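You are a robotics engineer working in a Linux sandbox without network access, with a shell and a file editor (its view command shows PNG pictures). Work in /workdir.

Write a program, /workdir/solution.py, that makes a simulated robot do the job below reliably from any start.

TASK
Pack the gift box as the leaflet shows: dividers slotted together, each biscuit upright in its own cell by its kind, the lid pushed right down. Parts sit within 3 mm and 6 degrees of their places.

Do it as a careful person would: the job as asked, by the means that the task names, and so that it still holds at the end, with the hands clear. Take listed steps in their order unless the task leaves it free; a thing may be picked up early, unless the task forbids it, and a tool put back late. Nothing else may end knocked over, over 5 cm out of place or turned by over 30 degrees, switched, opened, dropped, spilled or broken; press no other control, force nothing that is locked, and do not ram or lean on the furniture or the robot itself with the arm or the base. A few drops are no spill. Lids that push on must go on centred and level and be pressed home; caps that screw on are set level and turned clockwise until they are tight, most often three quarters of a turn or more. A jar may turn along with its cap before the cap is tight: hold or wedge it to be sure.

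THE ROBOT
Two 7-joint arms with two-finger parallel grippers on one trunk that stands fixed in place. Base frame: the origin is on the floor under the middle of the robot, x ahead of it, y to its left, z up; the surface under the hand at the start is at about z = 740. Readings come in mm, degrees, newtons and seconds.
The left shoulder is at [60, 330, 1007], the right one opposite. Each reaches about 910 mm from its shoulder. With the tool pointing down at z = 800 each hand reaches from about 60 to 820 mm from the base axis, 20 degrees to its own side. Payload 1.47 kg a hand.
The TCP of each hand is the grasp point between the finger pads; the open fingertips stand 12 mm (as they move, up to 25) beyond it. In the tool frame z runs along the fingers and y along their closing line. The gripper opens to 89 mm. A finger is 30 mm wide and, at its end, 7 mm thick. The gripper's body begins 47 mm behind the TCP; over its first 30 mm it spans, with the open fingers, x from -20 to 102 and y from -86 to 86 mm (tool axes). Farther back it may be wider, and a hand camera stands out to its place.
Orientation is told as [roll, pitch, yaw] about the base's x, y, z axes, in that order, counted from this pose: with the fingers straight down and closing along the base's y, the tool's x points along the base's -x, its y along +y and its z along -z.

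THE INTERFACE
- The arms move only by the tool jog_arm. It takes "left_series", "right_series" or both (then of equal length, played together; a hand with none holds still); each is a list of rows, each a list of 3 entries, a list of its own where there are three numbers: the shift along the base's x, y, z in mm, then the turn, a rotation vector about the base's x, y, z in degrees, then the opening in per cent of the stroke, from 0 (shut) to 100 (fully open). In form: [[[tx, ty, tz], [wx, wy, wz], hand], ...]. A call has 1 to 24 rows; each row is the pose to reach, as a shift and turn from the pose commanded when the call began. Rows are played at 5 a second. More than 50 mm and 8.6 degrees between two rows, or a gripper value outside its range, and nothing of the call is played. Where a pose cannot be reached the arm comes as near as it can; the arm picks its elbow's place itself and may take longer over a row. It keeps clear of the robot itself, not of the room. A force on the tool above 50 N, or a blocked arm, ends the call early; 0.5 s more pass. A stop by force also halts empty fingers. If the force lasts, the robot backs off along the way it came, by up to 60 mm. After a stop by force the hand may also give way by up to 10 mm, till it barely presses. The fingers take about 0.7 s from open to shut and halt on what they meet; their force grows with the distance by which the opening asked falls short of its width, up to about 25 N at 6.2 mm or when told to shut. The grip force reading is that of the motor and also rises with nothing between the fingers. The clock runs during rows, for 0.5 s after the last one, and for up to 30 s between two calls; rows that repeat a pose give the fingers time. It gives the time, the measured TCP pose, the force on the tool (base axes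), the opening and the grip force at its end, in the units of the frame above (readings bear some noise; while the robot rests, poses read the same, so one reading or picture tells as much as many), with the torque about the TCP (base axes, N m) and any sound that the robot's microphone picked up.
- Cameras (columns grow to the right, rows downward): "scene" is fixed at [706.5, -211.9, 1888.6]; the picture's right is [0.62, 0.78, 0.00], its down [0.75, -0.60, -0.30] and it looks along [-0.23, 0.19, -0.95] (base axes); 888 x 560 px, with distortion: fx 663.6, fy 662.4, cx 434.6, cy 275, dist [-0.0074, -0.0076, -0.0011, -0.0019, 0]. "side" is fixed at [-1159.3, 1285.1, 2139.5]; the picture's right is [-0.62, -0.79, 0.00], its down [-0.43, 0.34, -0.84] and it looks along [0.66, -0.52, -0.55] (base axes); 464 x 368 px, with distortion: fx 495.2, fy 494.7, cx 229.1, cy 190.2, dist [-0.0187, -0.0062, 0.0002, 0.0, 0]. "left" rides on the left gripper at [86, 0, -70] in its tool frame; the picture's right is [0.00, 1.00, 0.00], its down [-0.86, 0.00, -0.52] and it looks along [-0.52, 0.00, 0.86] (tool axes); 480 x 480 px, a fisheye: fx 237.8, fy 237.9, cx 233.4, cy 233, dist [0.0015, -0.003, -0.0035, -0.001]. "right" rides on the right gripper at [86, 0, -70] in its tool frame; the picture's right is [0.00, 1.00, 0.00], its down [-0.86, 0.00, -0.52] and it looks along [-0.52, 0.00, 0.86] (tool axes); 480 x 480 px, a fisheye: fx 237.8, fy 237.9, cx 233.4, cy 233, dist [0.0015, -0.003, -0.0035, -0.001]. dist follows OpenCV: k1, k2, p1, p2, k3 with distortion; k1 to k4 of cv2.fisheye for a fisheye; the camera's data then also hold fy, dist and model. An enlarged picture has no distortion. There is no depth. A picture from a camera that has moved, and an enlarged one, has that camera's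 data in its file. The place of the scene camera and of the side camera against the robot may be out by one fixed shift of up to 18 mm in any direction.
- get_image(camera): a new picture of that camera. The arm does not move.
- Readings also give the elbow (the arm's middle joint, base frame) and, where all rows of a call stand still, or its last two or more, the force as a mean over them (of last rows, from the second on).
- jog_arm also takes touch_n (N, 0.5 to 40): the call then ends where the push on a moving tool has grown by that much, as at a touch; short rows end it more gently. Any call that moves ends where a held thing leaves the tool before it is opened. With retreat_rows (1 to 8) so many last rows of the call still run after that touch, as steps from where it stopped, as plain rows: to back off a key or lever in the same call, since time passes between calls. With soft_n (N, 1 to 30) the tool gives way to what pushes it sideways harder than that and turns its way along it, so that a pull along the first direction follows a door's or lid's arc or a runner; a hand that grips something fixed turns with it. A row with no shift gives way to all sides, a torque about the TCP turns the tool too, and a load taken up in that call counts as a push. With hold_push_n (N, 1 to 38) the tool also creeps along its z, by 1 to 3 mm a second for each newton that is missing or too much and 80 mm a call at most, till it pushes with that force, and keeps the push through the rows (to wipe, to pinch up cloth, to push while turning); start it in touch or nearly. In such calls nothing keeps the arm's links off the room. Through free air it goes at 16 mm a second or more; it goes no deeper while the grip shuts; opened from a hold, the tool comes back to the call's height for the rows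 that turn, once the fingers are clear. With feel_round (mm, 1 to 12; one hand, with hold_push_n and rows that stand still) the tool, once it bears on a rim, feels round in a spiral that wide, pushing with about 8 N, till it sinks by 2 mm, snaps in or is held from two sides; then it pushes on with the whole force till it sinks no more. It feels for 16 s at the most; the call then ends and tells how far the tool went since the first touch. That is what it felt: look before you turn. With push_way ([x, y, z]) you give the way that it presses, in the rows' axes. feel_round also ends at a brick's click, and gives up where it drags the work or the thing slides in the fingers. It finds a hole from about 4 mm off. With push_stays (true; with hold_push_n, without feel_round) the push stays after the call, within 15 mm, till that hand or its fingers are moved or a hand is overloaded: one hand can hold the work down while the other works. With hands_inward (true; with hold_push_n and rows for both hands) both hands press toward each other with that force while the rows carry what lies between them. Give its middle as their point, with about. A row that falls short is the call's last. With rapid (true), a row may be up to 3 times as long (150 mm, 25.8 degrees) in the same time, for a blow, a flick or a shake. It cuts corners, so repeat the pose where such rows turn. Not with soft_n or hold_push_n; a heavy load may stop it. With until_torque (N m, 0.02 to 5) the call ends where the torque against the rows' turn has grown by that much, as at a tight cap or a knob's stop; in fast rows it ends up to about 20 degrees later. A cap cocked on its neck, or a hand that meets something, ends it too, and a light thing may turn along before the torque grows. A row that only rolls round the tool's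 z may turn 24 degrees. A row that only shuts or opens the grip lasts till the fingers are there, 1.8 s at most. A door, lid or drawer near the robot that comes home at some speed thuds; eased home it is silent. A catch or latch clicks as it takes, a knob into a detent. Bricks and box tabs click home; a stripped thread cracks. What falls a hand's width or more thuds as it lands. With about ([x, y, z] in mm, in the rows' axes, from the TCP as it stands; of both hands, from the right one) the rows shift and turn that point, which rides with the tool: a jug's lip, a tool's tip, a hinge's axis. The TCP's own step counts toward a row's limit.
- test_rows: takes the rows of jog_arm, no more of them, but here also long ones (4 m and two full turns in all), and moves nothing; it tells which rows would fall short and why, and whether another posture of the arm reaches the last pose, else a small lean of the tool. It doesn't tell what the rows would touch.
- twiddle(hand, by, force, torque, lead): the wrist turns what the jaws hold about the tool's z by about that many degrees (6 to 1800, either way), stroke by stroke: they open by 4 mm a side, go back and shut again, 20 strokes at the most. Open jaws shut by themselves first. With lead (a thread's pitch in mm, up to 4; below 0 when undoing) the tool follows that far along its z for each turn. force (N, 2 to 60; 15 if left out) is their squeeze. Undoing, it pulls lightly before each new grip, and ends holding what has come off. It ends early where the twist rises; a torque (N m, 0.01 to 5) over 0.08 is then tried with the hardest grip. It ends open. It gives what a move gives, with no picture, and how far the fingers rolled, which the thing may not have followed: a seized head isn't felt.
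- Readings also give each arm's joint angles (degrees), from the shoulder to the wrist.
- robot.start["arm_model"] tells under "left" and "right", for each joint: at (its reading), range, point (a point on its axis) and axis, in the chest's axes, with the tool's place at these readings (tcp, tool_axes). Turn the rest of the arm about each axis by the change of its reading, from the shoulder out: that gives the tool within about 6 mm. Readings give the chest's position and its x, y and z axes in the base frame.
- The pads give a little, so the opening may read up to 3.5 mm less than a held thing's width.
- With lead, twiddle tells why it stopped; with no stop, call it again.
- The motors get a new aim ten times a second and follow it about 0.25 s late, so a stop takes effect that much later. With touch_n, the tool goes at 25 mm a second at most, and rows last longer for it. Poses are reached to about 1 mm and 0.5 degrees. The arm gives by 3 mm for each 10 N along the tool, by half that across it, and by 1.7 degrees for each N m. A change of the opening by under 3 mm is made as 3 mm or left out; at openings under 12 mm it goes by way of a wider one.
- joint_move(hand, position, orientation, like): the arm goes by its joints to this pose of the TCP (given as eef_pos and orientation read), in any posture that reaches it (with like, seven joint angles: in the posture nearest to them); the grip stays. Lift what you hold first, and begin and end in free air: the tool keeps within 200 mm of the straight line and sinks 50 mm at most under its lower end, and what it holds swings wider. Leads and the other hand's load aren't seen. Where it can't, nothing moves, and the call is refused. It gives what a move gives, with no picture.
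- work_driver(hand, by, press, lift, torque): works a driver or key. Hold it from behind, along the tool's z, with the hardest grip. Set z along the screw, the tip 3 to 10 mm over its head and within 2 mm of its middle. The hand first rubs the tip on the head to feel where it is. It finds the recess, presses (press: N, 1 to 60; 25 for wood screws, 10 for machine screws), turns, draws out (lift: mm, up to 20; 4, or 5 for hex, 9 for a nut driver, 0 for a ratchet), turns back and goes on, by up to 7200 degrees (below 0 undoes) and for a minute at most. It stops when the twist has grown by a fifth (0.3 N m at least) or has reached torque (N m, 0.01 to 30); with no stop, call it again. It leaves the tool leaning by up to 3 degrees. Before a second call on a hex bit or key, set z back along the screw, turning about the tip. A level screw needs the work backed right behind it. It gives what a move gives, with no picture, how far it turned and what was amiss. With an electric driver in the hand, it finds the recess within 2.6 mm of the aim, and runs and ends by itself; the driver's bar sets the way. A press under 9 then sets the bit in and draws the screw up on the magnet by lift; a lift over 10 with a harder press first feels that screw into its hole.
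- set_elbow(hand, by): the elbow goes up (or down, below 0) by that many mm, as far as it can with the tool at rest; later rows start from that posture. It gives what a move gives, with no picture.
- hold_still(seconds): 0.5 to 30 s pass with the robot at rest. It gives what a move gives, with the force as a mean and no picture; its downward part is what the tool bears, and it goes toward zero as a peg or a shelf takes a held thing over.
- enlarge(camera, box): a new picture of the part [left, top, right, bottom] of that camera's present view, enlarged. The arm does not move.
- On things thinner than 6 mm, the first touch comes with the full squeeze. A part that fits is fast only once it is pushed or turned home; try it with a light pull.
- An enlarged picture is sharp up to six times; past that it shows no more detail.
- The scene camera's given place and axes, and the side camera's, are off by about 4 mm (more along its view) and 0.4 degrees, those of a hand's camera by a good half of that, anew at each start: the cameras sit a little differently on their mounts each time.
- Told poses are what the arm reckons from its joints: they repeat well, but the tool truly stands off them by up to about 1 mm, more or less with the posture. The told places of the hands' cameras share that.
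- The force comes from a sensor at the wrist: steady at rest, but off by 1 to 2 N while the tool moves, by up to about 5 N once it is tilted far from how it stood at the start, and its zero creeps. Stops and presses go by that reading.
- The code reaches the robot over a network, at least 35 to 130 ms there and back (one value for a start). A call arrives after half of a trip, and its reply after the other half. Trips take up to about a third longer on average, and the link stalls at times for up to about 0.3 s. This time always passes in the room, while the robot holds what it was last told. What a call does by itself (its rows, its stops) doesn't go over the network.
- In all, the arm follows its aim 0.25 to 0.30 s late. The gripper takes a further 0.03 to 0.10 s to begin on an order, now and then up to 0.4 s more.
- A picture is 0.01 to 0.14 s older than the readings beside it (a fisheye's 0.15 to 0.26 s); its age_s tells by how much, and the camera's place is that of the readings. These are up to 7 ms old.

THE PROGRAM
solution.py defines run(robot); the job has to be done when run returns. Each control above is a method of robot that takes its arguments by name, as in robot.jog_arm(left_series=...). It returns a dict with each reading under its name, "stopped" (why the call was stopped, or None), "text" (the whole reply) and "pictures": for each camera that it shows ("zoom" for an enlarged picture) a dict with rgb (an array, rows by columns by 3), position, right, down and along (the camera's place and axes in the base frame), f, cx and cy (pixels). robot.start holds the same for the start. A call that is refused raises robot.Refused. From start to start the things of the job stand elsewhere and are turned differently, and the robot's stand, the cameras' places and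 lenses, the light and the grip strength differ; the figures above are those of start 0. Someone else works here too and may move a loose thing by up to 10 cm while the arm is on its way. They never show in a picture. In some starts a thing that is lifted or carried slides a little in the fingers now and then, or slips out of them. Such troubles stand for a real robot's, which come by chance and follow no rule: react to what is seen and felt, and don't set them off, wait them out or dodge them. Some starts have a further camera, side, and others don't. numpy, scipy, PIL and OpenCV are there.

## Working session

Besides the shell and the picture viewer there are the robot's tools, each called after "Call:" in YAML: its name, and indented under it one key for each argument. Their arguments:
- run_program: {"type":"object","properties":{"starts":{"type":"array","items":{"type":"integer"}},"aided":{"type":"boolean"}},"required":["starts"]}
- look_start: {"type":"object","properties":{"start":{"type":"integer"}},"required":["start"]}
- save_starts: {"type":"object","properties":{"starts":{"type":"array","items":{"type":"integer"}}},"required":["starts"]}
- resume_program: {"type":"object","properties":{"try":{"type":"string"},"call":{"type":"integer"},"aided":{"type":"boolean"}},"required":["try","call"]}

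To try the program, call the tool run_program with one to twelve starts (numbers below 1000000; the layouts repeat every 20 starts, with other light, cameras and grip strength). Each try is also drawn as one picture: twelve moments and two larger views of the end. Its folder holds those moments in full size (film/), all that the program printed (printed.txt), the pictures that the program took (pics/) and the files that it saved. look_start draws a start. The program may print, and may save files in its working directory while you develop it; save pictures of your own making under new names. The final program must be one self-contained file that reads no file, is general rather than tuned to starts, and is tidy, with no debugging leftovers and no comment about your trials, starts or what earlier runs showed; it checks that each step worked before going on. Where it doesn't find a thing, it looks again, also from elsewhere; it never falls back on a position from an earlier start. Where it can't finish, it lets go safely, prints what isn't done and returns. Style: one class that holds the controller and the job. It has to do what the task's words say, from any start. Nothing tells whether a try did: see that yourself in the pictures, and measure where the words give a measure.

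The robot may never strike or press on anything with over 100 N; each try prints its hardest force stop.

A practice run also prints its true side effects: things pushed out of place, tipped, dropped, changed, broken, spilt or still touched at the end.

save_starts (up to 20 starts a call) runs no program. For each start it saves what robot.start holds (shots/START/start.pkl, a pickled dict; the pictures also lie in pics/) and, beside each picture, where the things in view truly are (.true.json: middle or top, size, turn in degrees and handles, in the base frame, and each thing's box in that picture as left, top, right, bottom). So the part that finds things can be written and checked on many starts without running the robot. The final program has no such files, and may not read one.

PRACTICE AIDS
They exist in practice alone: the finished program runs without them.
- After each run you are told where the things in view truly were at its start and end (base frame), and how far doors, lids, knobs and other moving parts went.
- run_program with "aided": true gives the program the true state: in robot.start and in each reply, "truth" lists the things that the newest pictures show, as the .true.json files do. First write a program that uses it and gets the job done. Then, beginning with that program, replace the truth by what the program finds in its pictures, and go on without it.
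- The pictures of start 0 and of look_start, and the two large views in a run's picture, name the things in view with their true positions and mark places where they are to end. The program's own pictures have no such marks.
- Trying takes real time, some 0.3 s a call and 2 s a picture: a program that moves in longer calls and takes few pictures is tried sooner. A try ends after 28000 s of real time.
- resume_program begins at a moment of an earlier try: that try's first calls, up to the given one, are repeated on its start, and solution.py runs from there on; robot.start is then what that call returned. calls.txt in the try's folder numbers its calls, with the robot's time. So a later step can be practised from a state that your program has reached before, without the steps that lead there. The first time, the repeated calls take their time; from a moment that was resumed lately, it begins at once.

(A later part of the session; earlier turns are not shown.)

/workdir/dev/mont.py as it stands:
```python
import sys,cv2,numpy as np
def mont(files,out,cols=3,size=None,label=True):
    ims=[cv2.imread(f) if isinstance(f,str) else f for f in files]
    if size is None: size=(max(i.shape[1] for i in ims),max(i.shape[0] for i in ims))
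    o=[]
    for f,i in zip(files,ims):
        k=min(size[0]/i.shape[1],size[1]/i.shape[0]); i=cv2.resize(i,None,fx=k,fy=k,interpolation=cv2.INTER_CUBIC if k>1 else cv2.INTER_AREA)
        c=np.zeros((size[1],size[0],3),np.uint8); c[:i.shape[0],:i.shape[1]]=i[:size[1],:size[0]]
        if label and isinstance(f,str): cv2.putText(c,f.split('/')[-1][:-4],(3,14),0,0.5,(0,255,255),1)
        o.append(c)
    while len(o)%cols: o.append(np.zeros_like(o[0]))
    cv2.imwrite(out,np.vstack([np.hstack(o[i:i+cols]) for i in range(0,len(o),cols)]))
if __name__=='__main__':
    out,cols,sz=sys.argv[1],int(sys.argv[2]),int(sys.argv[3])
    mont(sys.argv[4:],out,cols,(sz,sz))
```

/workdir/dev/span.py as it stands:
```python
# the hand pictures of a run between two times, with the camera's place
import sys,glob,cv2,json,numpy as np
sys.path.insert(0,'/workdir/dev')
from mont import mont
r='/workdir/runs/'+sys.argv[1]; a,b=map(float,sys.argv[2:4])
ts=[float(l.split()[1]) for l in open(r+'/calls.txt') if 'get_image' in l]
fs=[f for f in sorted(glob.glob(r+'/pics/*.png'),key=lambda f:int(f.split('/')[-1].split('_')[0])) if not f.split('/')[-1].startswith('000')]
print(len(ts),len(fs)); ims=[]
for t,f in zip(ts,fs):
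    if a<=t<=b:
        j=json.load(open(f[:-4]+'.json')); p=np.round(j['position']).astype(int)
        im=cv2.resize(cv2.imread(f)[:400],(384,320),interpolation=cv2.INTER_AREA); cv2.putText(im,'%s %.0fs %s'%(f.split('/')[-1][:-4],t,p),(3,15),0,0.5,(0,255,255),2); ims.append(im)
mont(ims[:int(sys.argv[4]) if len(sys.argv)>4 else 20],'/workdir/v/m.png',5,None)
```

View /workdir/v/m.png

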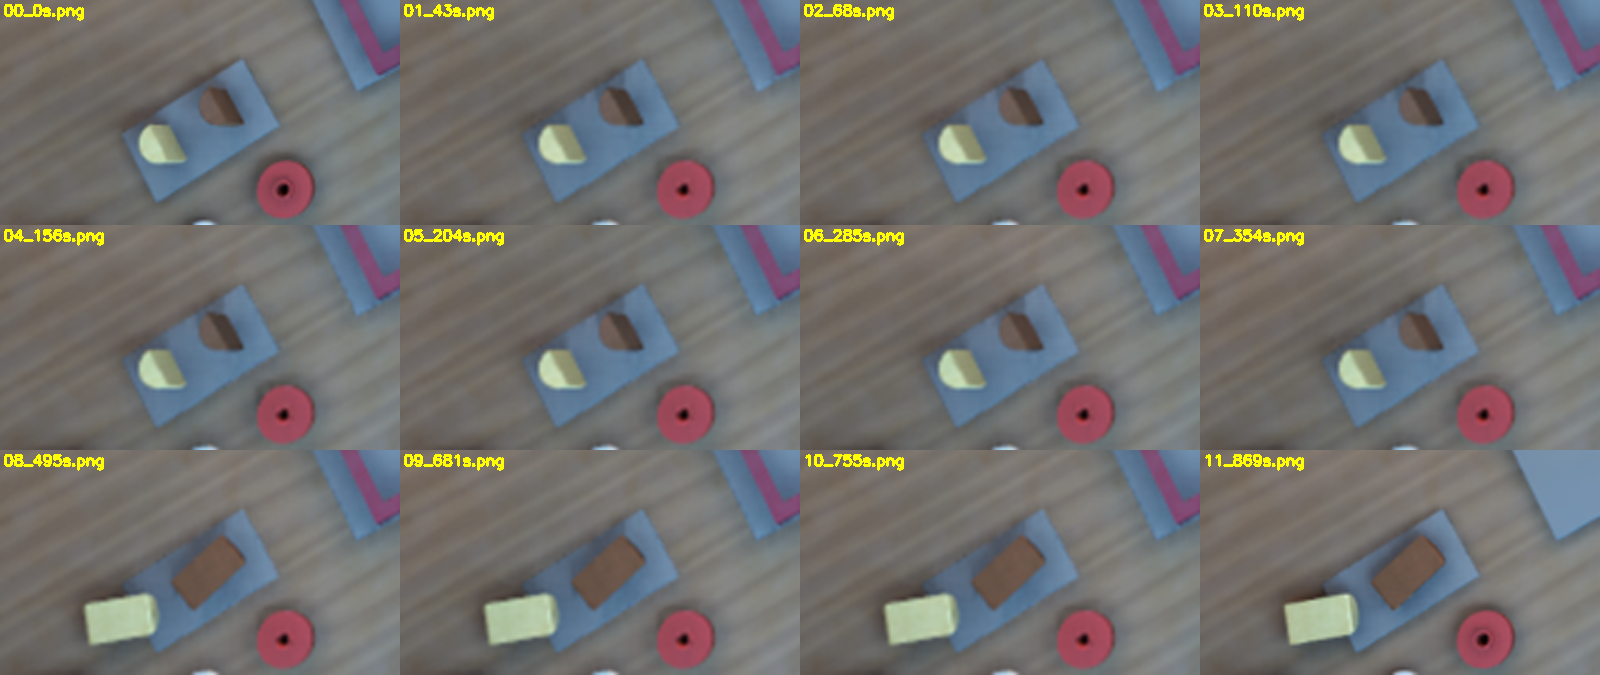

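```bash
cd /workdir && python3 dev/span.py 033_start312 355 460 25
```

```text
163 163
```

View /workdir/v/m.png

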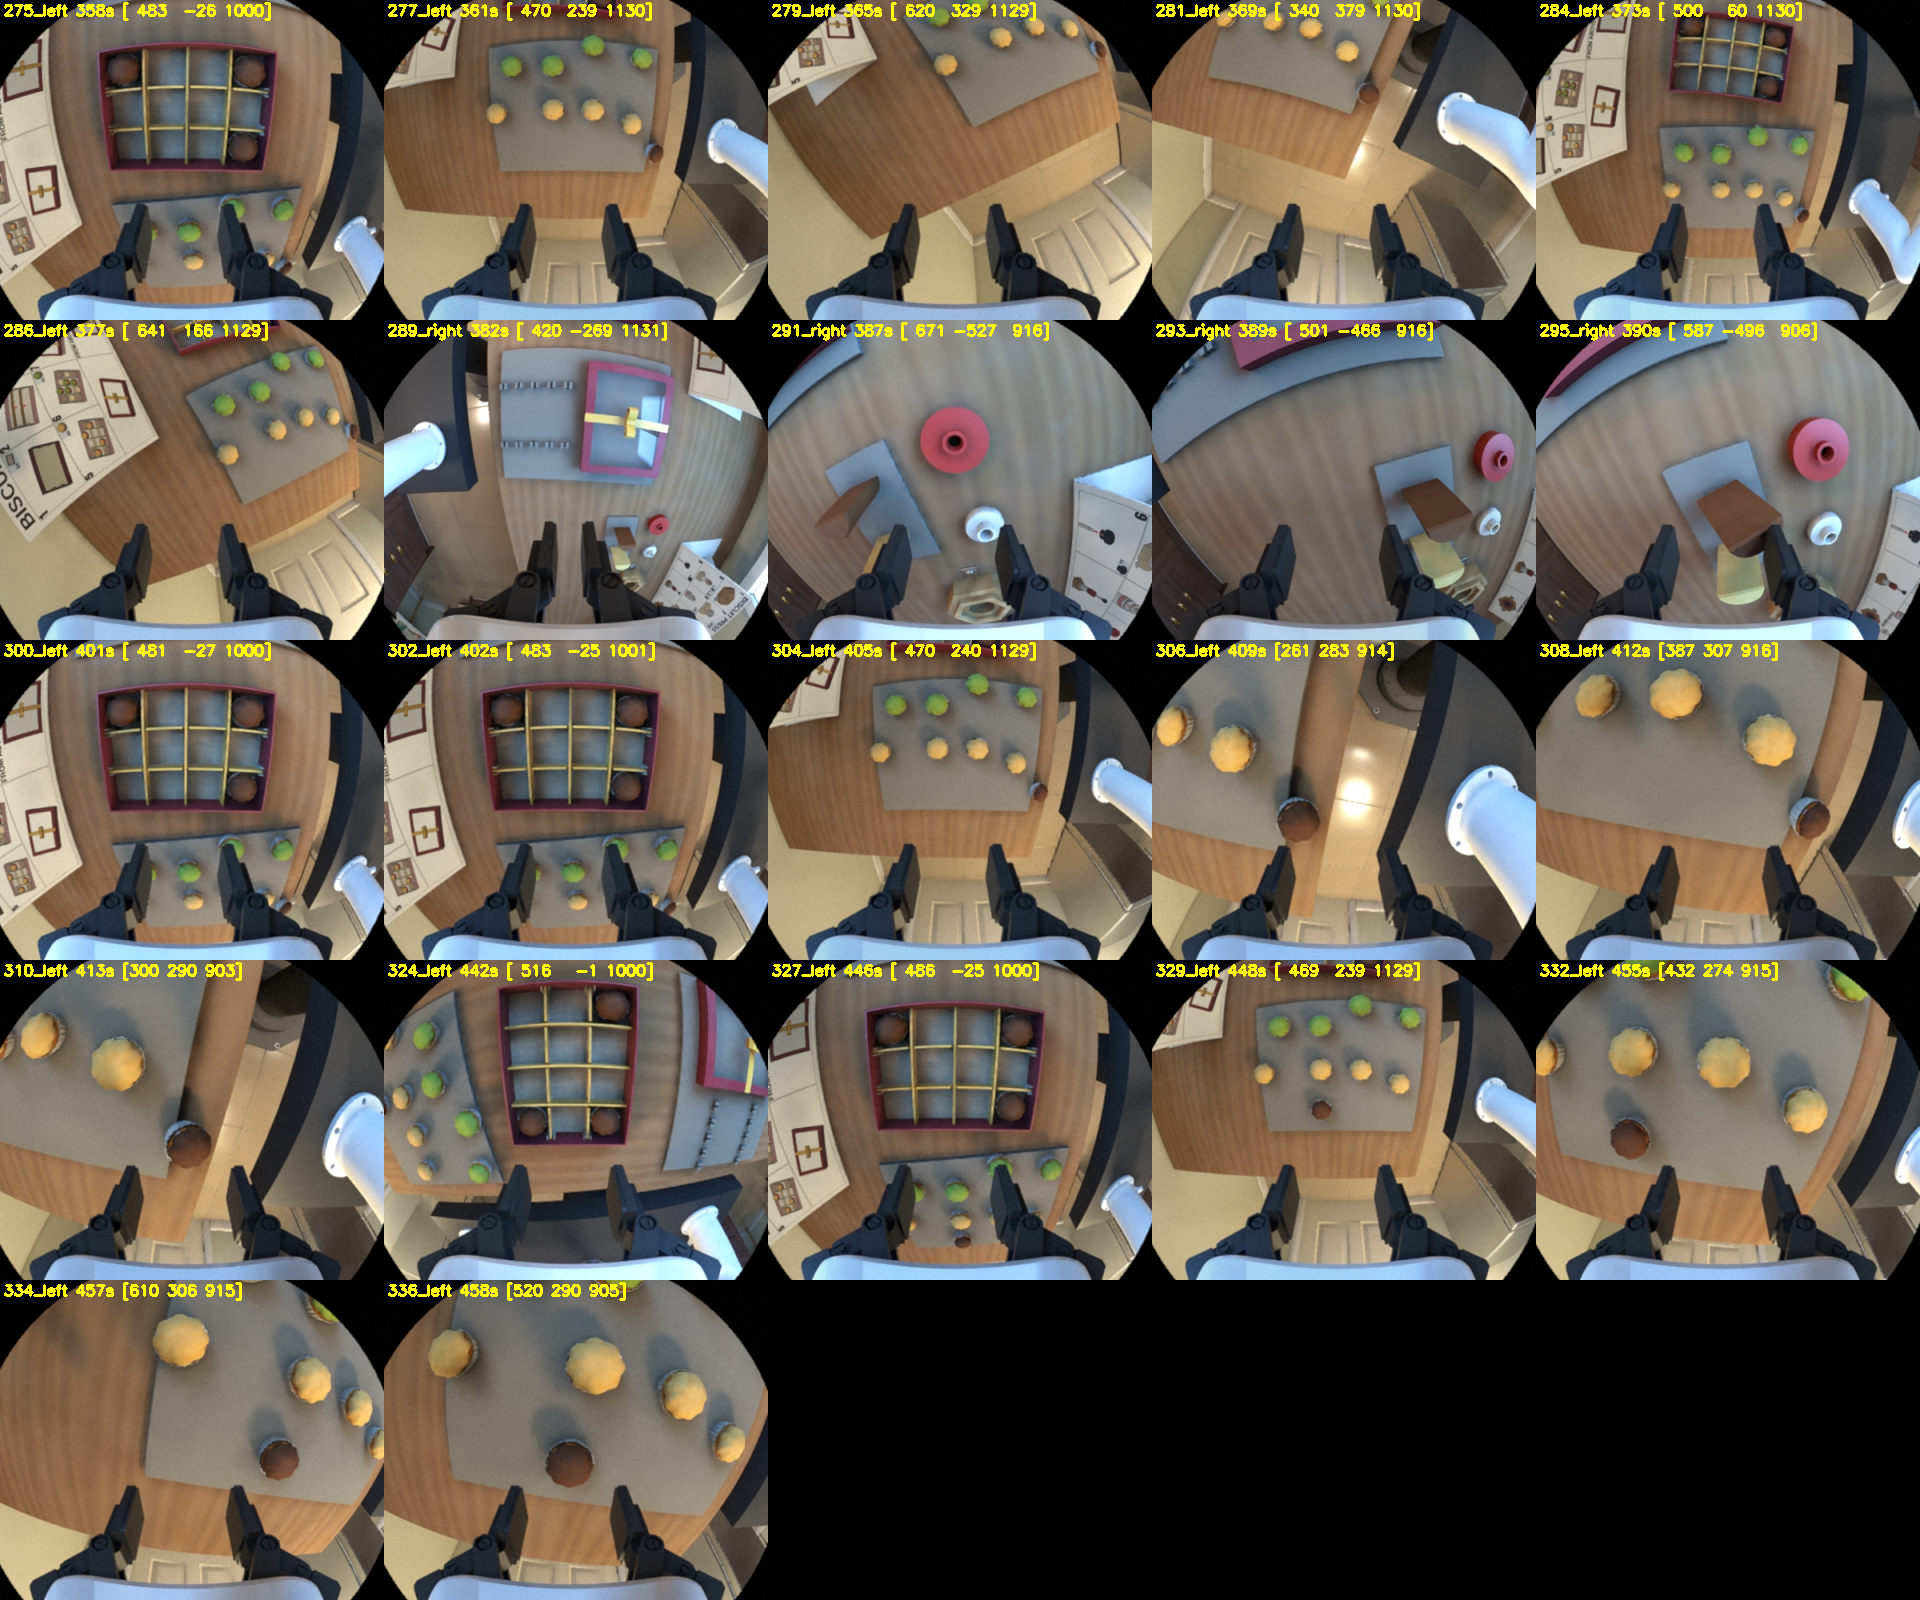

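```bash
cd /workdir && python3 dev/span.py 033_start315 345 470 30; cat src/d_biscuits.py
```

```text
98 98


# ---------------------------------------------------------------- biscuits

# A biscuit as rings (radius, height over its middle): the iced top and the paper cup.
ICING = np.array([(19.4, -1.2), (19.5, 4.5), (18.2, 8.2), (14.8, 12.2), (8, 15.2), (0, 16)])
CUP = np.array([(17, -16), (20.6, -1.5)])
AROUND = np.column_stack([f(np.linspace(0, 2 * np.pi, 32, endpoint=False)) for f in (np.cos, np.sin)])
SKIN = np.array([(*way * radius, height) for radius, height in (*ICING, *CUP) for way in AROUND[::2]])
CONTRAST = np.array([2.0, 2.5, 3.5])  # the weights of brightness, warmth and tint
PATCH, PATCH_GRAIN = 60, 0.5


def likeness(colour, kind):
    """How well colours suit a kind's icing, the icing of any kind (None) or the paper 'cup', from 0 to 1."""
    warmth, tint = colour[..., 1], colour[..., 2]
    if kind is None:
        return np.max([likeness(colour, other) for other in CELLS], 0)
    if kind == 'cup':
        return ramp(warmth, 0.5, 0.25) * ramp(np.abs(tint), 0.25, 0.12) * ramp(colour[..., 0], 3.6, 4.2)
    if kind == 'pistachio':
        return ramp(tint, -0.4, -0.65)
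    if kind == 'vanilla':
        return ramp(tint, -0.06, -0.16) * ramp(tint, -0.7, -0.55)
    return ramp(tint, 0.04, 0.12) * ramp(tint, 0.55, 0.4) * ramp(warmth, -0.2, 0.1)


def seek_biscuits(view, height=TRAY + 18):
    """Round patches of a biscuit's size and colour: (kind, place); the kind is None where only the cup shows."""
    grain = 2
    points, colour, seen = plan(view, height, view.eye, 420, grain)
    smooth, inside = (cv2.GaussianBlur(colour, (0, 0), size / grain) for size in (2, 6))
    rings = [np.roll(smooth, tuple(np.int32(way * 28 / grain)), (0, 1)) for way in AROUND[::2]]
    contrasts = np.sort([np.linalg.norm((inside - ring) * CONTRAST, axis=-1).clip(0, 1.5) for ring in rings], 0)
    score = cv2.GaussianBlur(np.float32(contrasts[:8].mean(0)), (0, 0), 2)
    darker = np.median([ring[..., 0] for ring in rings], 0) - inside[..., 0]
    whole = cv2.erode(np.uint8(seen), cv2.getStructuringElement(cv2.MORPH_ELLIPSE, (19, 19)), borderValue=0) > 0
    found = []
    for row, column in np.argwhere((score > 0.45) & (score == cv2.dilate(score, np.ones((17, 17)))) & whole):
        core = smooth[row - 5:row + 6, column - 5:column + 6]
        likes = {kind: likeness(core, kind).mean() for kind in CELLS}
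        likes['chocolate'] *= darker[row, column] > -0.35
        kind = max(likes, key=likes.get)
        if likes[kind] + likeness(core, 'cup').mean() * (darker[row, column] < -0.25) > 0.4:
            found.append((kind if likes[kind] > 0.2 else None, points[row, column]))
    return found


def face_on(view, place, kind):
    """The part of a view round a place, as if seen face on."""
    toward = unit(view.eye - place)
    across = unit(np.cross(toward, view.camera[:3, 1]))
    frame = pose(place, np.column_stack([across, np.cross(toward, across), toward]))
    x, y = np.meshgrid(*[np.arange(-PATCH, PATCH, PATCH_GRAIN)] * 2)
    pixels = project(view, apply(frame, np.dstack([x, y, 0 * x])))
    colour = colours(cv2.GaussianBlur(sample(view.rgb, pixels), (0, 0), 0.8))
    smooth = cv2.GaussianBlur(colour, (0, 0), 1.5)
    return SimpleNamespace(frame=frame, distance=np.linalg.norm(view.eye - place), free=sample(view.free, pixels),
                           colour=np.float32(colour * CONTRAST),
                           likes=[np.float32(likeness(smooth, part)) for part in (kind, 'cup')])


def silhouette(patch, rings, places, axes):
    """The outline of a stack of rings in a patch, for many poses at once: poses by directions by 2."""
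    places, axes = apply(inverse(patch.frame), places), axes @ patch.frame[:3, :3]
    ways = np.column_stack([AROUND, np.zeros(len(AROUND))])
    radial = unit(ways - (axes @ ways.T)[..., None] * axes[:, None])
    points = (places[:, None, None] + rings[:, 1:] * axes[:, None, None] + rings[:, :1] * radial[:, :, None])
    flat = points[..., :2] * patch.distance / (patch.distance - points[..., 2:])
    outermost = np.argmax(np.einsum('pkri,ki->pkr', flat, AROUND), -1)
    return np.take_along_axis(flat, outermost[..., None, None], 2)[:, :, 0]


def evidence(patch, places, axes):
    """How well a patch bears out each of many poses of a biscuit; about 1 for a true one."""
    def read(image, points):
        return sample(image, (points + PATCH) / PATCH_GRAIN)

    outlines = [silhouette(patch, rings, places, axes) for rings in (ICING, CUP)]
    facing = axes @ patch.frame[:3, 2]
    total = 0
    for own, other, like, in_front in zip(outlines, outlines[::-1], patch.likes, (facing > 0, facing <= 0)):
        beyond = np.max(own @ AROUND.T - np.sum(other * AROUND, -1)[:, None], -1)
        shown = np.where(in_front[:, None], 1, ramp(beyond, 0.5, 2.5)) * read(patch.free, own)
        step = np.linalg.norm(read(patch.colour, own - AROUND * 1.1) - read(patch.colour, own + AROUND * 1.1), axis=-1)
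        inner, outer = read(like, own - AROUND * 2.5), read(like, own + AROUND * 2.5)
        worth = np.tanh(step) * (0.4 + 0.6 * inner) + 0.25 * (inner - outer) - 0.25
        total = total + np.mean(shown * worth, 1) * np.where(in_front, 1, 0.6)
    return total


def fit_biscuit(views, kind, place, axis, spread, sway, rounds=10):
    """Searches round a pose; spread (3 by 3) scales the random shifts, sway the random turns of the axis."""
    def score(tries):
        return np.mean([evidence(patch, tries[:, :3], unit(tries[:, 3:])) for patch in patches], 0)

    patches = [face_on(view, place, kind) for view in views]
    best, worth = search(score, np.concatenate([place, axis]), block_diag(spread, np.radians(sway) * np.eye(3)), rounds)
    return SimpleNamespace(kind=kind, place=best[:3], axis=unit(best[3:]), score=worth)


def size_up_biscuit(views, kind, place):
    """The pose of a biscuit near a place: flat on its base or its top, tilted or on its side. None if there's none."""
    flat = fit_biscuit(views, kind, place, UP if kind else -UP, np.diag([4, 4, 7]), 0)
    free = fit_biscuit(views, kind, flat.place, flat.axis, np.eye(3) * 2, 15, 14)
    if free.score < 0.6 or kind is None:
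        starts = [-flat.axis] + [np.append(way, 0) for way in AROUND[::4]]
        free = max([free] + [fit_biscuit(views, kind, place, axis, np.diag([5, 5, 7]), 18, 14) for axis in starts],
                   key=lambda biscuit: biscuit.score)
    rests = min(abs(free.place[2] - BISCUIT_HALF_HEIGHT - height) for height in (TABLE, TRAY)) < 2.2
    turn = angle_between(free.axis, flat.axis)
    best = free if (free.score > flat.score + 0.04 if turn > 60 else turn > 10 and not rests) else flat
    return best if best.score > (0.35 if best is flat else 0.43) else None


def seated_biscuit(views, kind, middle):
    """Where a biscuit of this kind stands upright in the cell with this middle, or None if none does."""
    biscuit = fit_biscuit(views, kind, middle, UP, np.diag([2.5, 2.5, 0]), 0, 6)
    top = biscuit.place + [(*way * radius, 14) for way in AROUND for radius in (5, 10, 14)]
    iced = np.mean([likeness(colours(sample(view.rgb, project(view, top))), kind) for view in views])
    return biscuit.place if biscuit.score > 0.38 and iced > 0.7 and apart(biscuit.place, middle) < 7.5 else None


def seek_change(before, after):
    """The place in the box where two views of it from one pose differ by a biscuit. None if nowhere."""
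    x, y = np.meshgrid(*[np.arange(8 - half, half - 8, 2.0) for half in BOX[:2]])
    points = np.dstack([x, y, np.full_like(x, 30)])
    old, new = (cv2.GaussianBlur(colours(sample(view.rgb, project(view, apply(view.box, points)))), (0, 0), 1)
                for view in (before, after))
    change = np.linalg.norm((new - old - np.median(new - old, (0, 1))) * CONTRAST, axis=-1)
    change = cv2.GaussianBlur(ramp(change, 0.3, 0.8), (0, 0), 6, borderType=cv2.BORDER_CONSTANT)
    return apply(after.box, points.reshape(-1, 3)[change.argmax()]) if change.max() > 0.4 else None
```

View /workdir/v/m.png

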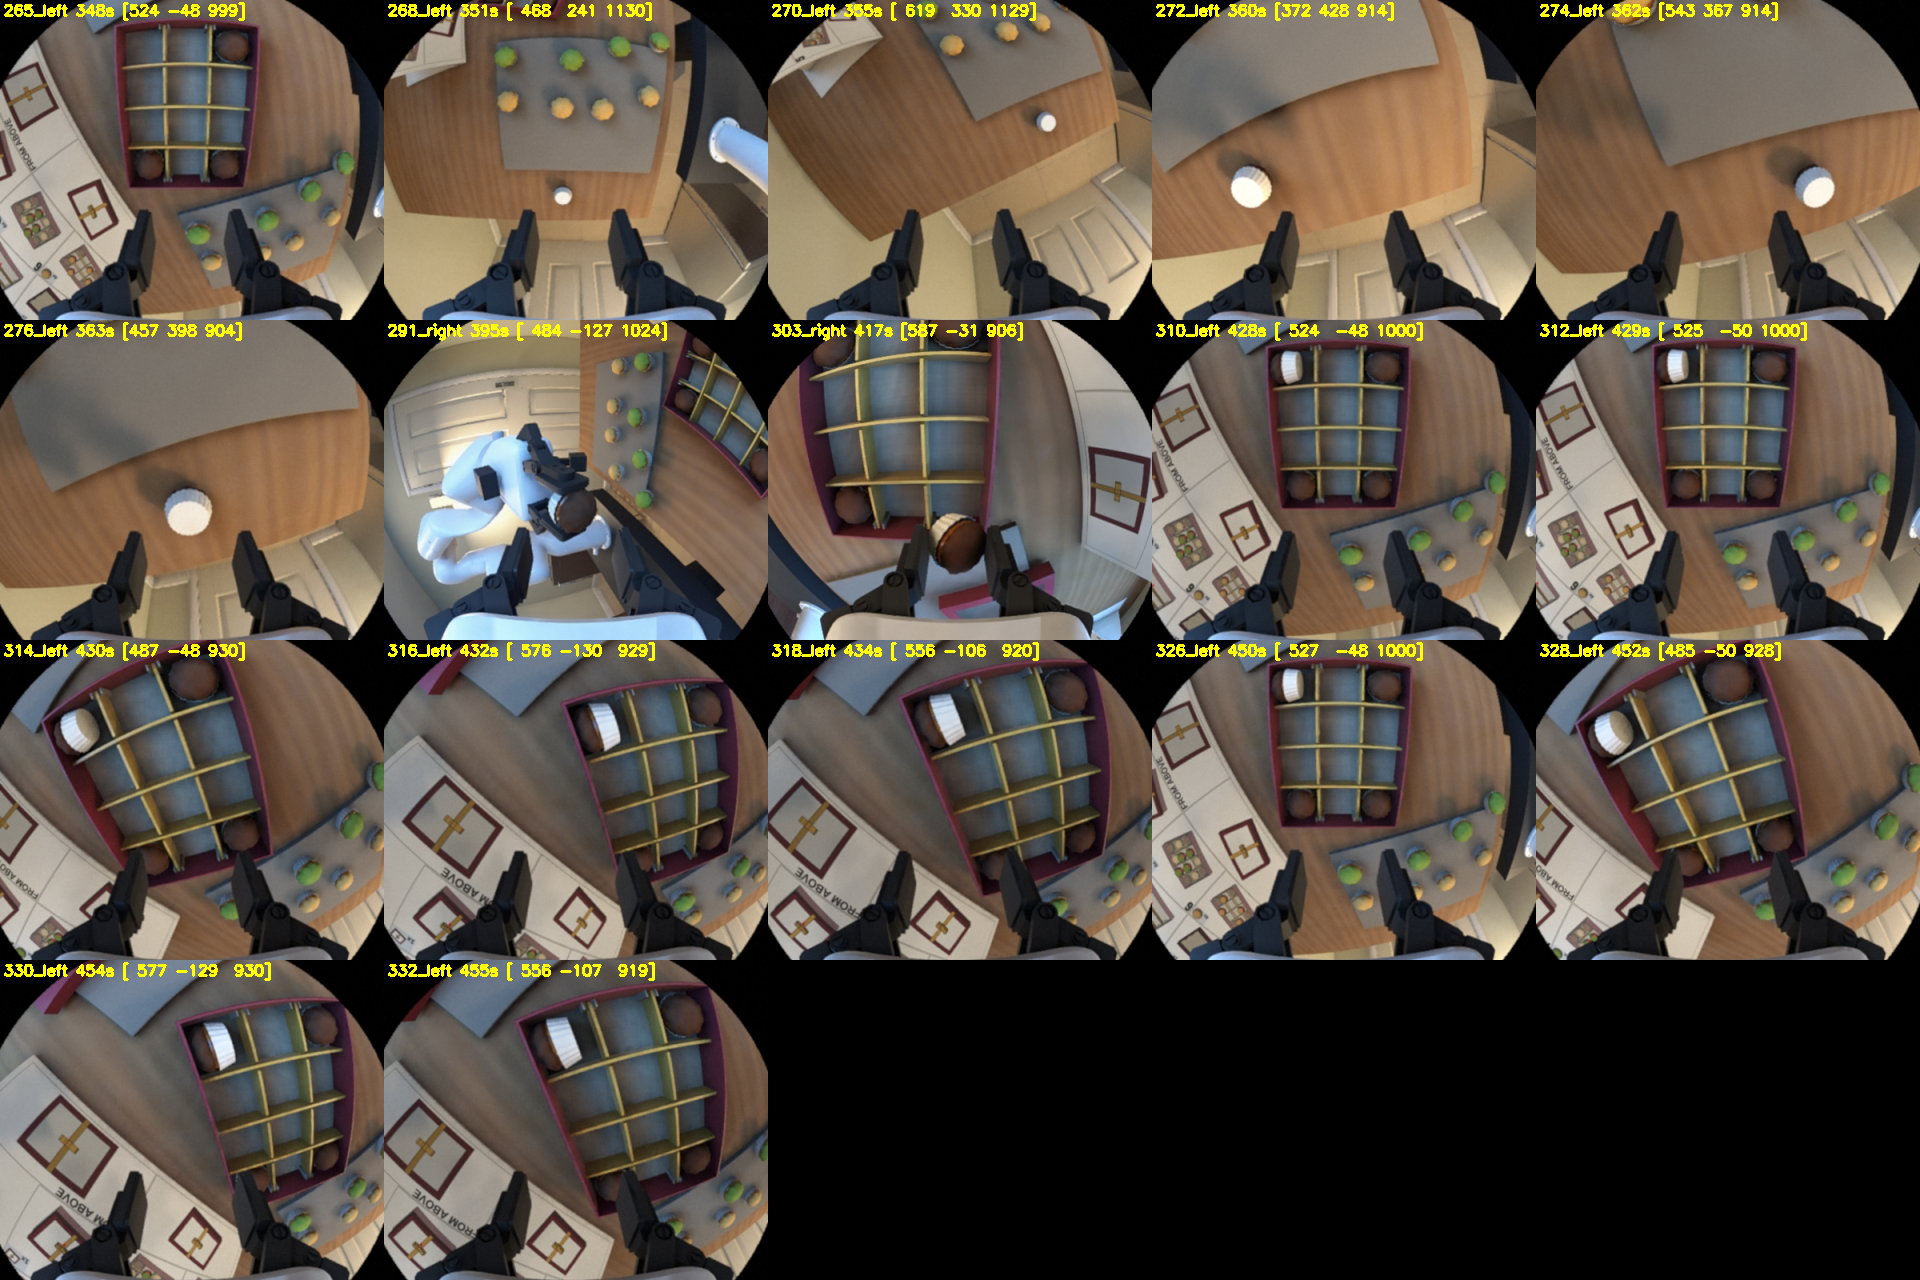

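```bash
cd /workdir && python3 - <<'E'
import cv2,sys
sys.path.insert(0,'dev')
from mont import mont
p='runs/033_start315/pics/'
ims=[cv2.resize(cv2.imread(p+n)[100:400,90:390],None,fx=2.5,fy=2.5,interpolation=cv2.INTER_CUBIC) for n in ('291_right.png','303_right.png')]
mont(ims,'v/m.png',2,None)
E
awk '$2>360 && $2<450' runs/033_start315/calls.txt | tr '\n' ';'; cat dev/lab.py; cat src/a_geometry.py
```

```text
237 361.7 s jog_arm;238 361.8 s get_image;239 363.3 s jog_arm;240 363.4 s get_image;241 370.0 s jog_arm;242 371.0 s jog_arm;243 373.5 s jog_arm;244 374.5 s jog_arm;245 375.3 s jog_arm;246 376.7 s jog_arm;247 378.1 s jog_arm;248 381.5 s jog_arm;249 386.1 s jog_arm;250 388.8 s jog_arm;251 393.6 s jog_arm;252 394.8 s jog_arm;253 394.9 s get_image;254 396.2 s jog_arm;255 398.2 s jog_arm;256 399.3 s jog_arm;257 400.6 s jog_arm;258 401.6 s jog_arm;259 402.6 s jog_arm;260 404.5 s jog_arm;261 409.9 s jog_arm;262 412.2 s jog_arm;263 416.6 s jog_arm;264 416.7 s get_image;265 417.8 s jog_arm;266 419.6 s jog_arm;267 420.6 s jog_arm;268 421.8 s jog_arm;269 424.5 s jog_arm;270 427.4 s jog_arm;271 427.5 s get_image;272 428.6 s jog_arm;273 428.8 s get_image;274 430.4 s jog_arm;275 430.5 s get_image;276 432.1 s jog_arm;277 432.4 s get_image;278 433.6 s jog_arm;279 433.7 s get_image;280 442.2 s jog_arm;281 443.2 s jog_arm;282 444.9 s jog_arm;283 445.7 s jog_arm;284 447.0 s jog_arm;import glob,pickle,sys,time
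sys.path.insert(0,'/workdir/dev')
from mont import mont
for f in sorted(glob.glob('/workdir/src/[a-f]_*.py')): exec(compile(open(f).read(),f,'exec'),globals())
np.set_printoptions(suppress=True,precision=2,linewidth=220)
def rundir(s): return sorted(glob.glob(f'/workdir/runs/*_start{s}'))[-1]
def loadv(f,mount=np.eye(4)):
    d=pickle.load(open(f if f.endswith('.pkl') else f+'.pkl','rb')); h=d['hand']; n=d['now']
    T=pose(n[h+'_eef_pos'],Rotation.from_euler('xyz',n[h+'_orientation'],degrees=True).as_matrix()@TOOL_DOWN)
    v=make_view(d['pic'],T,n[h+'_grip_width'],d.get('mount',mount)); v.truth=d.get('truth'); v.hand=h; v.now=n
    return v
def coll(s,name): return loadv(glob.glob(f'/workdir/runs/01[012]_start{s}')[0]+'/'+name)
def bgr(v,g=0.8): return np.clip(255*(v.rgb[:,:,::-1]/255.)**g,0,255).astype(np.uint8).copy()
def show(ims,cols,size=None): mont(ims,'/workdir/v/m.png',cols,size)
def dots(im,uv,col,k=1,r=1):
    for p in np.reshape(uv,(-1,2)): cv2.circle(im,(int((p[0]+.5)*k*16-8),int((p[1]+.5)*k*16-8)),int(r*16),col,-1,cv2.LINE_AA,4)
def label(im,t): cv2.putText(im,str(t),(3,13),0,0.45,(0,255,255),1); return im
def overlay(v,form,frame,k=1,reach=3):
    im=cv2.resize(bgr(v),None,fx=k,fy=k,interpolation=cv2.INTER_CUBIC)
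    P=np.array([q[0] for q in form.outline(apply(inverse(frame),v.eye))]); dots(im,project(v,apply(frame,P)),(255,0,0),k,0.8)
    t=trace(v,form,frame,reach)
    if len(t.rays): dots(im,project(v,v.eye+100*t.rays@v.camera[:3,:3].T),(0,255,0),k,0.8)
    return im
def old(f,T=None,w=38,mount=np.eye(4)):
    d=pickle.load(open(f+'.pkl','rb')); pic=list(d['pictures'].values())[0]
    R=Rotation.from_matrix(np.column_stack([pic['right'],pic['down'],pic['along']])).as_matrix()
    v=make_view(pic,pose(pic['position'],R)@inverse(pose(CAMERA_PLACE,CAMERA_AXES)),w,mount); v.truth=d.get('truth'); return v
def patch(v,c,half=40,g=0.4):
    a=unit(np.subtract(c,v.eye)); r=unit(np.cross(v.camera[:3,1],a)); d=np.cross(a,r)
    s=np.arange(-half,half,g); return sample(v.rgb,project(v,np.array(c)+s[None,:,None]*r+s[:,None,None]*d))

def L(d,n): return loadv(f'{rundir(d) if "_" not in str(d) else "/workdir/runs/"+d}/v{n}')
import json
_CAM=pose((86,0,-70),Rotation.from_matrix(np.array([[0,1,0],[-0.857,0,-0.515],[-0.515,0,0.857]]).T).as_matrix())
def picfiles(run): return [f for f in sorted(glob.glob(f'/workdir/runs/{run}/pics/*.png'),key=lambda f:int(f.split('/')[-1].split('_')[0])) if not f.split('/')[-1].startswith('000')]
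def P(run,n,w=58):
    f=n if isinstance(n,str) else glob.glob(f'/workdir/runs/{run}/pics/{n:03d}_*.png')[0]
    j=json.load(open(f[:-4]+'.json')); j['rgb']=cv2.imread(f)[:,:,::-1]
    R=Rotation.from_matrix(np.column_stack([j['right'],j['down'],j['along']])).as_matrix()
    v=make_view(j,pose(j['position'],R)@inverse(_CAM),w,np.eye(4)); v.hand='left' if 'left' in f else 'right'; return v
def fm(x): return 'T(%.0f %.0f %.0f|%.0f t%.0f)'%(*x[:3,3],tool_yaw(x),angle_between(x[:3,2],-UP))
"""Packs the biscuit gift box: dividers, biscuits, lid. Lengths are in mm, angles in degrees."""
from contextlib import suppress
from itertools import chain, product
from types import SimpleNamespace

import cv2
import numpy as np
from scipy.linalg import block_diag
from scipy.optimize import least_squares
from scipy.spatial.transform import Rotation

# The robot.
SIDE = {'left': 1, 'right': -1}
OTHER = {'left': 'right', 'right': 'left'}
SHOULDER = {hand: np.array([60, 330 * side, 1007]) for hand, side in SIDE.items()}
STROKE = 88.8
TOOL_DOWN = np.diag([-1.0, 1.0, -1.0])
WRIST = 247  # behind the TCP
CAMERA_OFFSET = 86  # along the tool's x
X, Y, UP = np.eye(3)

# The work.
TABLE = 740.0
TRAY = TABLE + 10
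BOX = np.array([106.0, 80.5, 42.0])  # half length, half width, height
WALL = 3.0
FLOOR = TABLE + 4
RIM = TABLE + BOX[2]
LID = np.array([110.3, 84.8, 23.0])
WINDOW = np.array([93.15, 67.65])
DIVIDER_HEIGHT = 24.0
DIVIDER_THICKNESS = 2.6
LONG, SHORT = 204.0, 153.0
BISCUIT_HALF_HEIGHT = 16.0
LEAFLET_WIDTH = 425
LEAFLET_SIDE = np.array([(0, 0, 0), (141, 0, 265), (180, 0, 0)])  # the corners of its stand, seen from one end

# The leaflet, in its order and in the box's frame. Dividers: length, x, y, turn.
DIVIDERS = [(LONG, 0, 26, 0), (LONG, 0, -26, 0), (SHORT, 0, 0, 90), (SHORT, 52, 0, 90), (SHORT, -52, 0, 90)]
CELLS = {'chocolate': [(78, 52), (78, -52), (-78, 52), (-78, -52)],
         'vanilla': [(78, 0), (-78, 0), (26, 52), (-26, -52)],
         'pistachio': [(-26, 52), (26, -52), (26, 0), (-26, 0)]}


# ---------------------------------------------------------------- geometry

def pose(place=(0, 0, 0), axes=np.eye(3)):
    result = np.eye(4)
    result[:3, :3], result[:3, 3] = axes, place
    return result


def twist(x=0, y=0, z=0, about_x=0, about_y=0, about_z=0):
    """A shift and a turn (rotation vector) as a pose."""
    return pose((x, y, z), Rotation.from_rotvec([about_x, about_y, about_z], degrees=True).as_matrix())


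def level(x, y, z, yaw=0):
    return twist(x, y, z, 0, 0, yaw)


def downward(x, y, z, yaw):
    """The pose of a tool that points straight down."""
    return level(x, y, z, yaw) @ pose(axes=TOOL_DOWN)


def inverse(frame):
    return pose(-frame[:3, :3].T @ frame[:3, 3], frame[:3, :3].T)


def apply(frame, points):
    return np.asarray(points, float) @ frame[:3, :3].T + frame[:3, 3]


def raised(frame, by):
    return level(0, 0, by) @ frame


def unit(vectors):
    vectors = np.asarray(vectors, float)
    return vectors / (np.linalg.norm(vectors, axis=-1, keepdims=True) + 1e-12)


def wrap(angle, period=360):
    return (angle + period / 2) % period - period / 2


def heading(frame):
    """How far a frame is turned about the vertical, its tilt aside."""
    _, _, z, w = Rotation.from_matrix(frame[:3, :3]).as_quat()
    return wrap(2 * np.degrees(np.arctan2(z, w)))


def tool_yaw(tool):
    return heading(tool @ pose(axes=TOOL_DOWN))


def standing_on(place, axis):
    """A frame at a place whose z is this axis."""
    across = unit(np.cross(axis, (1, 0.01, 0.1)))
    return pose(place, np.column_stack([np.cross(across, axis), across, axis]))


def turn_between(start, end):
    return Rotation.from_matrix(end[:3, :3] @ start[:3, :3].T).as_rotvec(degrees=True)


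def angle_between(a, b):
    return np.degrees(np.arccos(np.clip(unit(a) @ unit(b), -1, 1)))


def near(a, b, distance, angle):
    return np.linalg.norm(a[:3, 3] - b[:3, 3]) < distance and np.linalg.norm(turn_between(a, b)) < angle


def apart(a, b):
    """The distance between two points, seen from above."""
    return np.hypot(a[0] - b[0], a[1] - b[1])


def ramp(values, low, high):
    return np.clip((values - low) / (high - low), 0, 1)


def search(score, middle, scatter, rounds):
    """Seeks the best score by rounds of random tries, each drawn round the best of the round before."""
    random = np.random.default_rng(0)
    steps = random.standard_normal((300, len(scatter))) @ scatter
    for _ in range(rounds):
        tries = middle + steps
        scores = score(tries)
        best = tries[np.argsort(-scores)[:20]]
        steps = random.standard_normal((150, 20)) @ (best - (middle + best.mean(0)) / 2) / np.sqrt(20)
        middle = best.mean(0)
    return middle, scores.max()


def azimuth(hand, place):
    return np.degrees(np.arctan2(place[1] - SHOULDER[hand][1], place[0] - SHOULDER[hand][0]))


def wrist_angle(hand, tool):
    """The last joint's angle when the tool points downward and the elbow is up."""
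    return wrap(SIDE[hand] * (180 + tool_yaw(tool) - azimuth(hand, tool[:3, 3])))


def overreach(hand, tool):
    """By how much a pose lies beyond the arm's easy reach."""
    x, y, z = apply(inverse(tool), SHOULDER[hand])
    return max(np.hypot(np.hypot(x, y) - 76, z + WRIST) - 632, 0)


def cramp(hand, tool):
    """By how much a pose brings the wrist too near the shoulder."""
    return max(185 - apart(apply(tool, (0, 0, -WRIST)), SHOULDER[hand]), 0)


def fingertip(opening):
    """How far the fingertips stand beyond the TCP."""
    return np.interp(opening, [0, 22, 42, 53, 67, 89], [24.4, 25.1, 23.8, 22.4, 19.4, 12.2])


def hand_blocks(opening):
    """One half of a hand as blocks in the tool's frame, each given by two corners: from the fingertip to the wrist."""
    tip, half = fingertip(opening), opening / 2
    return np.array([[(-15, 0, tip - 16), (15, half + 8.5, tip)], [(-15, 0, tip - 40), (15, half + 13, tip - 16)],
                     [(-20, 0, -47), (20, half + 28, tip - 38)], [(-40, 0, -130), (108, 62, -47)],
                     [(-55, 0, -330), (55, 55, -130)]])


def hand_points(tool, opening):
    """Points all over a hand."""
    shares = np.array(list(product(np.linspace(0, 1, 4), np.linspace(-1, 1, 5), np.linspace(0, 1, 5))))
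    return apply(tool, np.vstack([low + (high - low) * shares for low, high in hand_blocks(opening)]))


def clearance(tool, opening, points):
    """The gap between a hand and the nearest of these points; below 0 where one is inside it."""
    local, blocks = apply(inverse(tool), points)[:, None], hand_blocks(opening)
    gaps = np.maximum(blocks[:, 0] - local, local - blocks[:, 1])
    gaps[..., 1] = np.abs(local[..., 1]) - blocks[:, 1, 1]
    return (np.linalg.norm(np.maximum(gaps, 0), axis=-1) + np.minimum(gaps.max(-1), 0)).min(initial=1000)


def sweep(hand, start, goal, wrist_now, step):
    """Poses on the straight way to a goal; they spin the way that keeps the wrist off its stop."""
    wrist = wrist_angle(hand, goal) - wrist_now
    swing = azimuth(hand, goal[:3, 3]) - azimuth(hand, start[:3, 3]) + SIDE[hand] * wrist
    spin = swing + wrap(tool_yaw(goal) - tool_yaw(start) - swing)
    spun = level(0, 0, 0, spin) @ start
    lean = spun[:3, :3].T @ turn_between(spun, goal)
    shift = goal[:3, 3] - start[:3, 3]
    count = int(max(np.linalg.norm(shift) / step, (abs(spin) + np.linalg.norm(lean)) / 8.3)) + 1
    return [pose(start[:3, 3] + shift * share, (level(0, 0, 0, spin * share) @ start @ twist(0, 0, 0, *lean * share))[:3, :3])
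            for share in np.arange(1, count + 1) / count]
```

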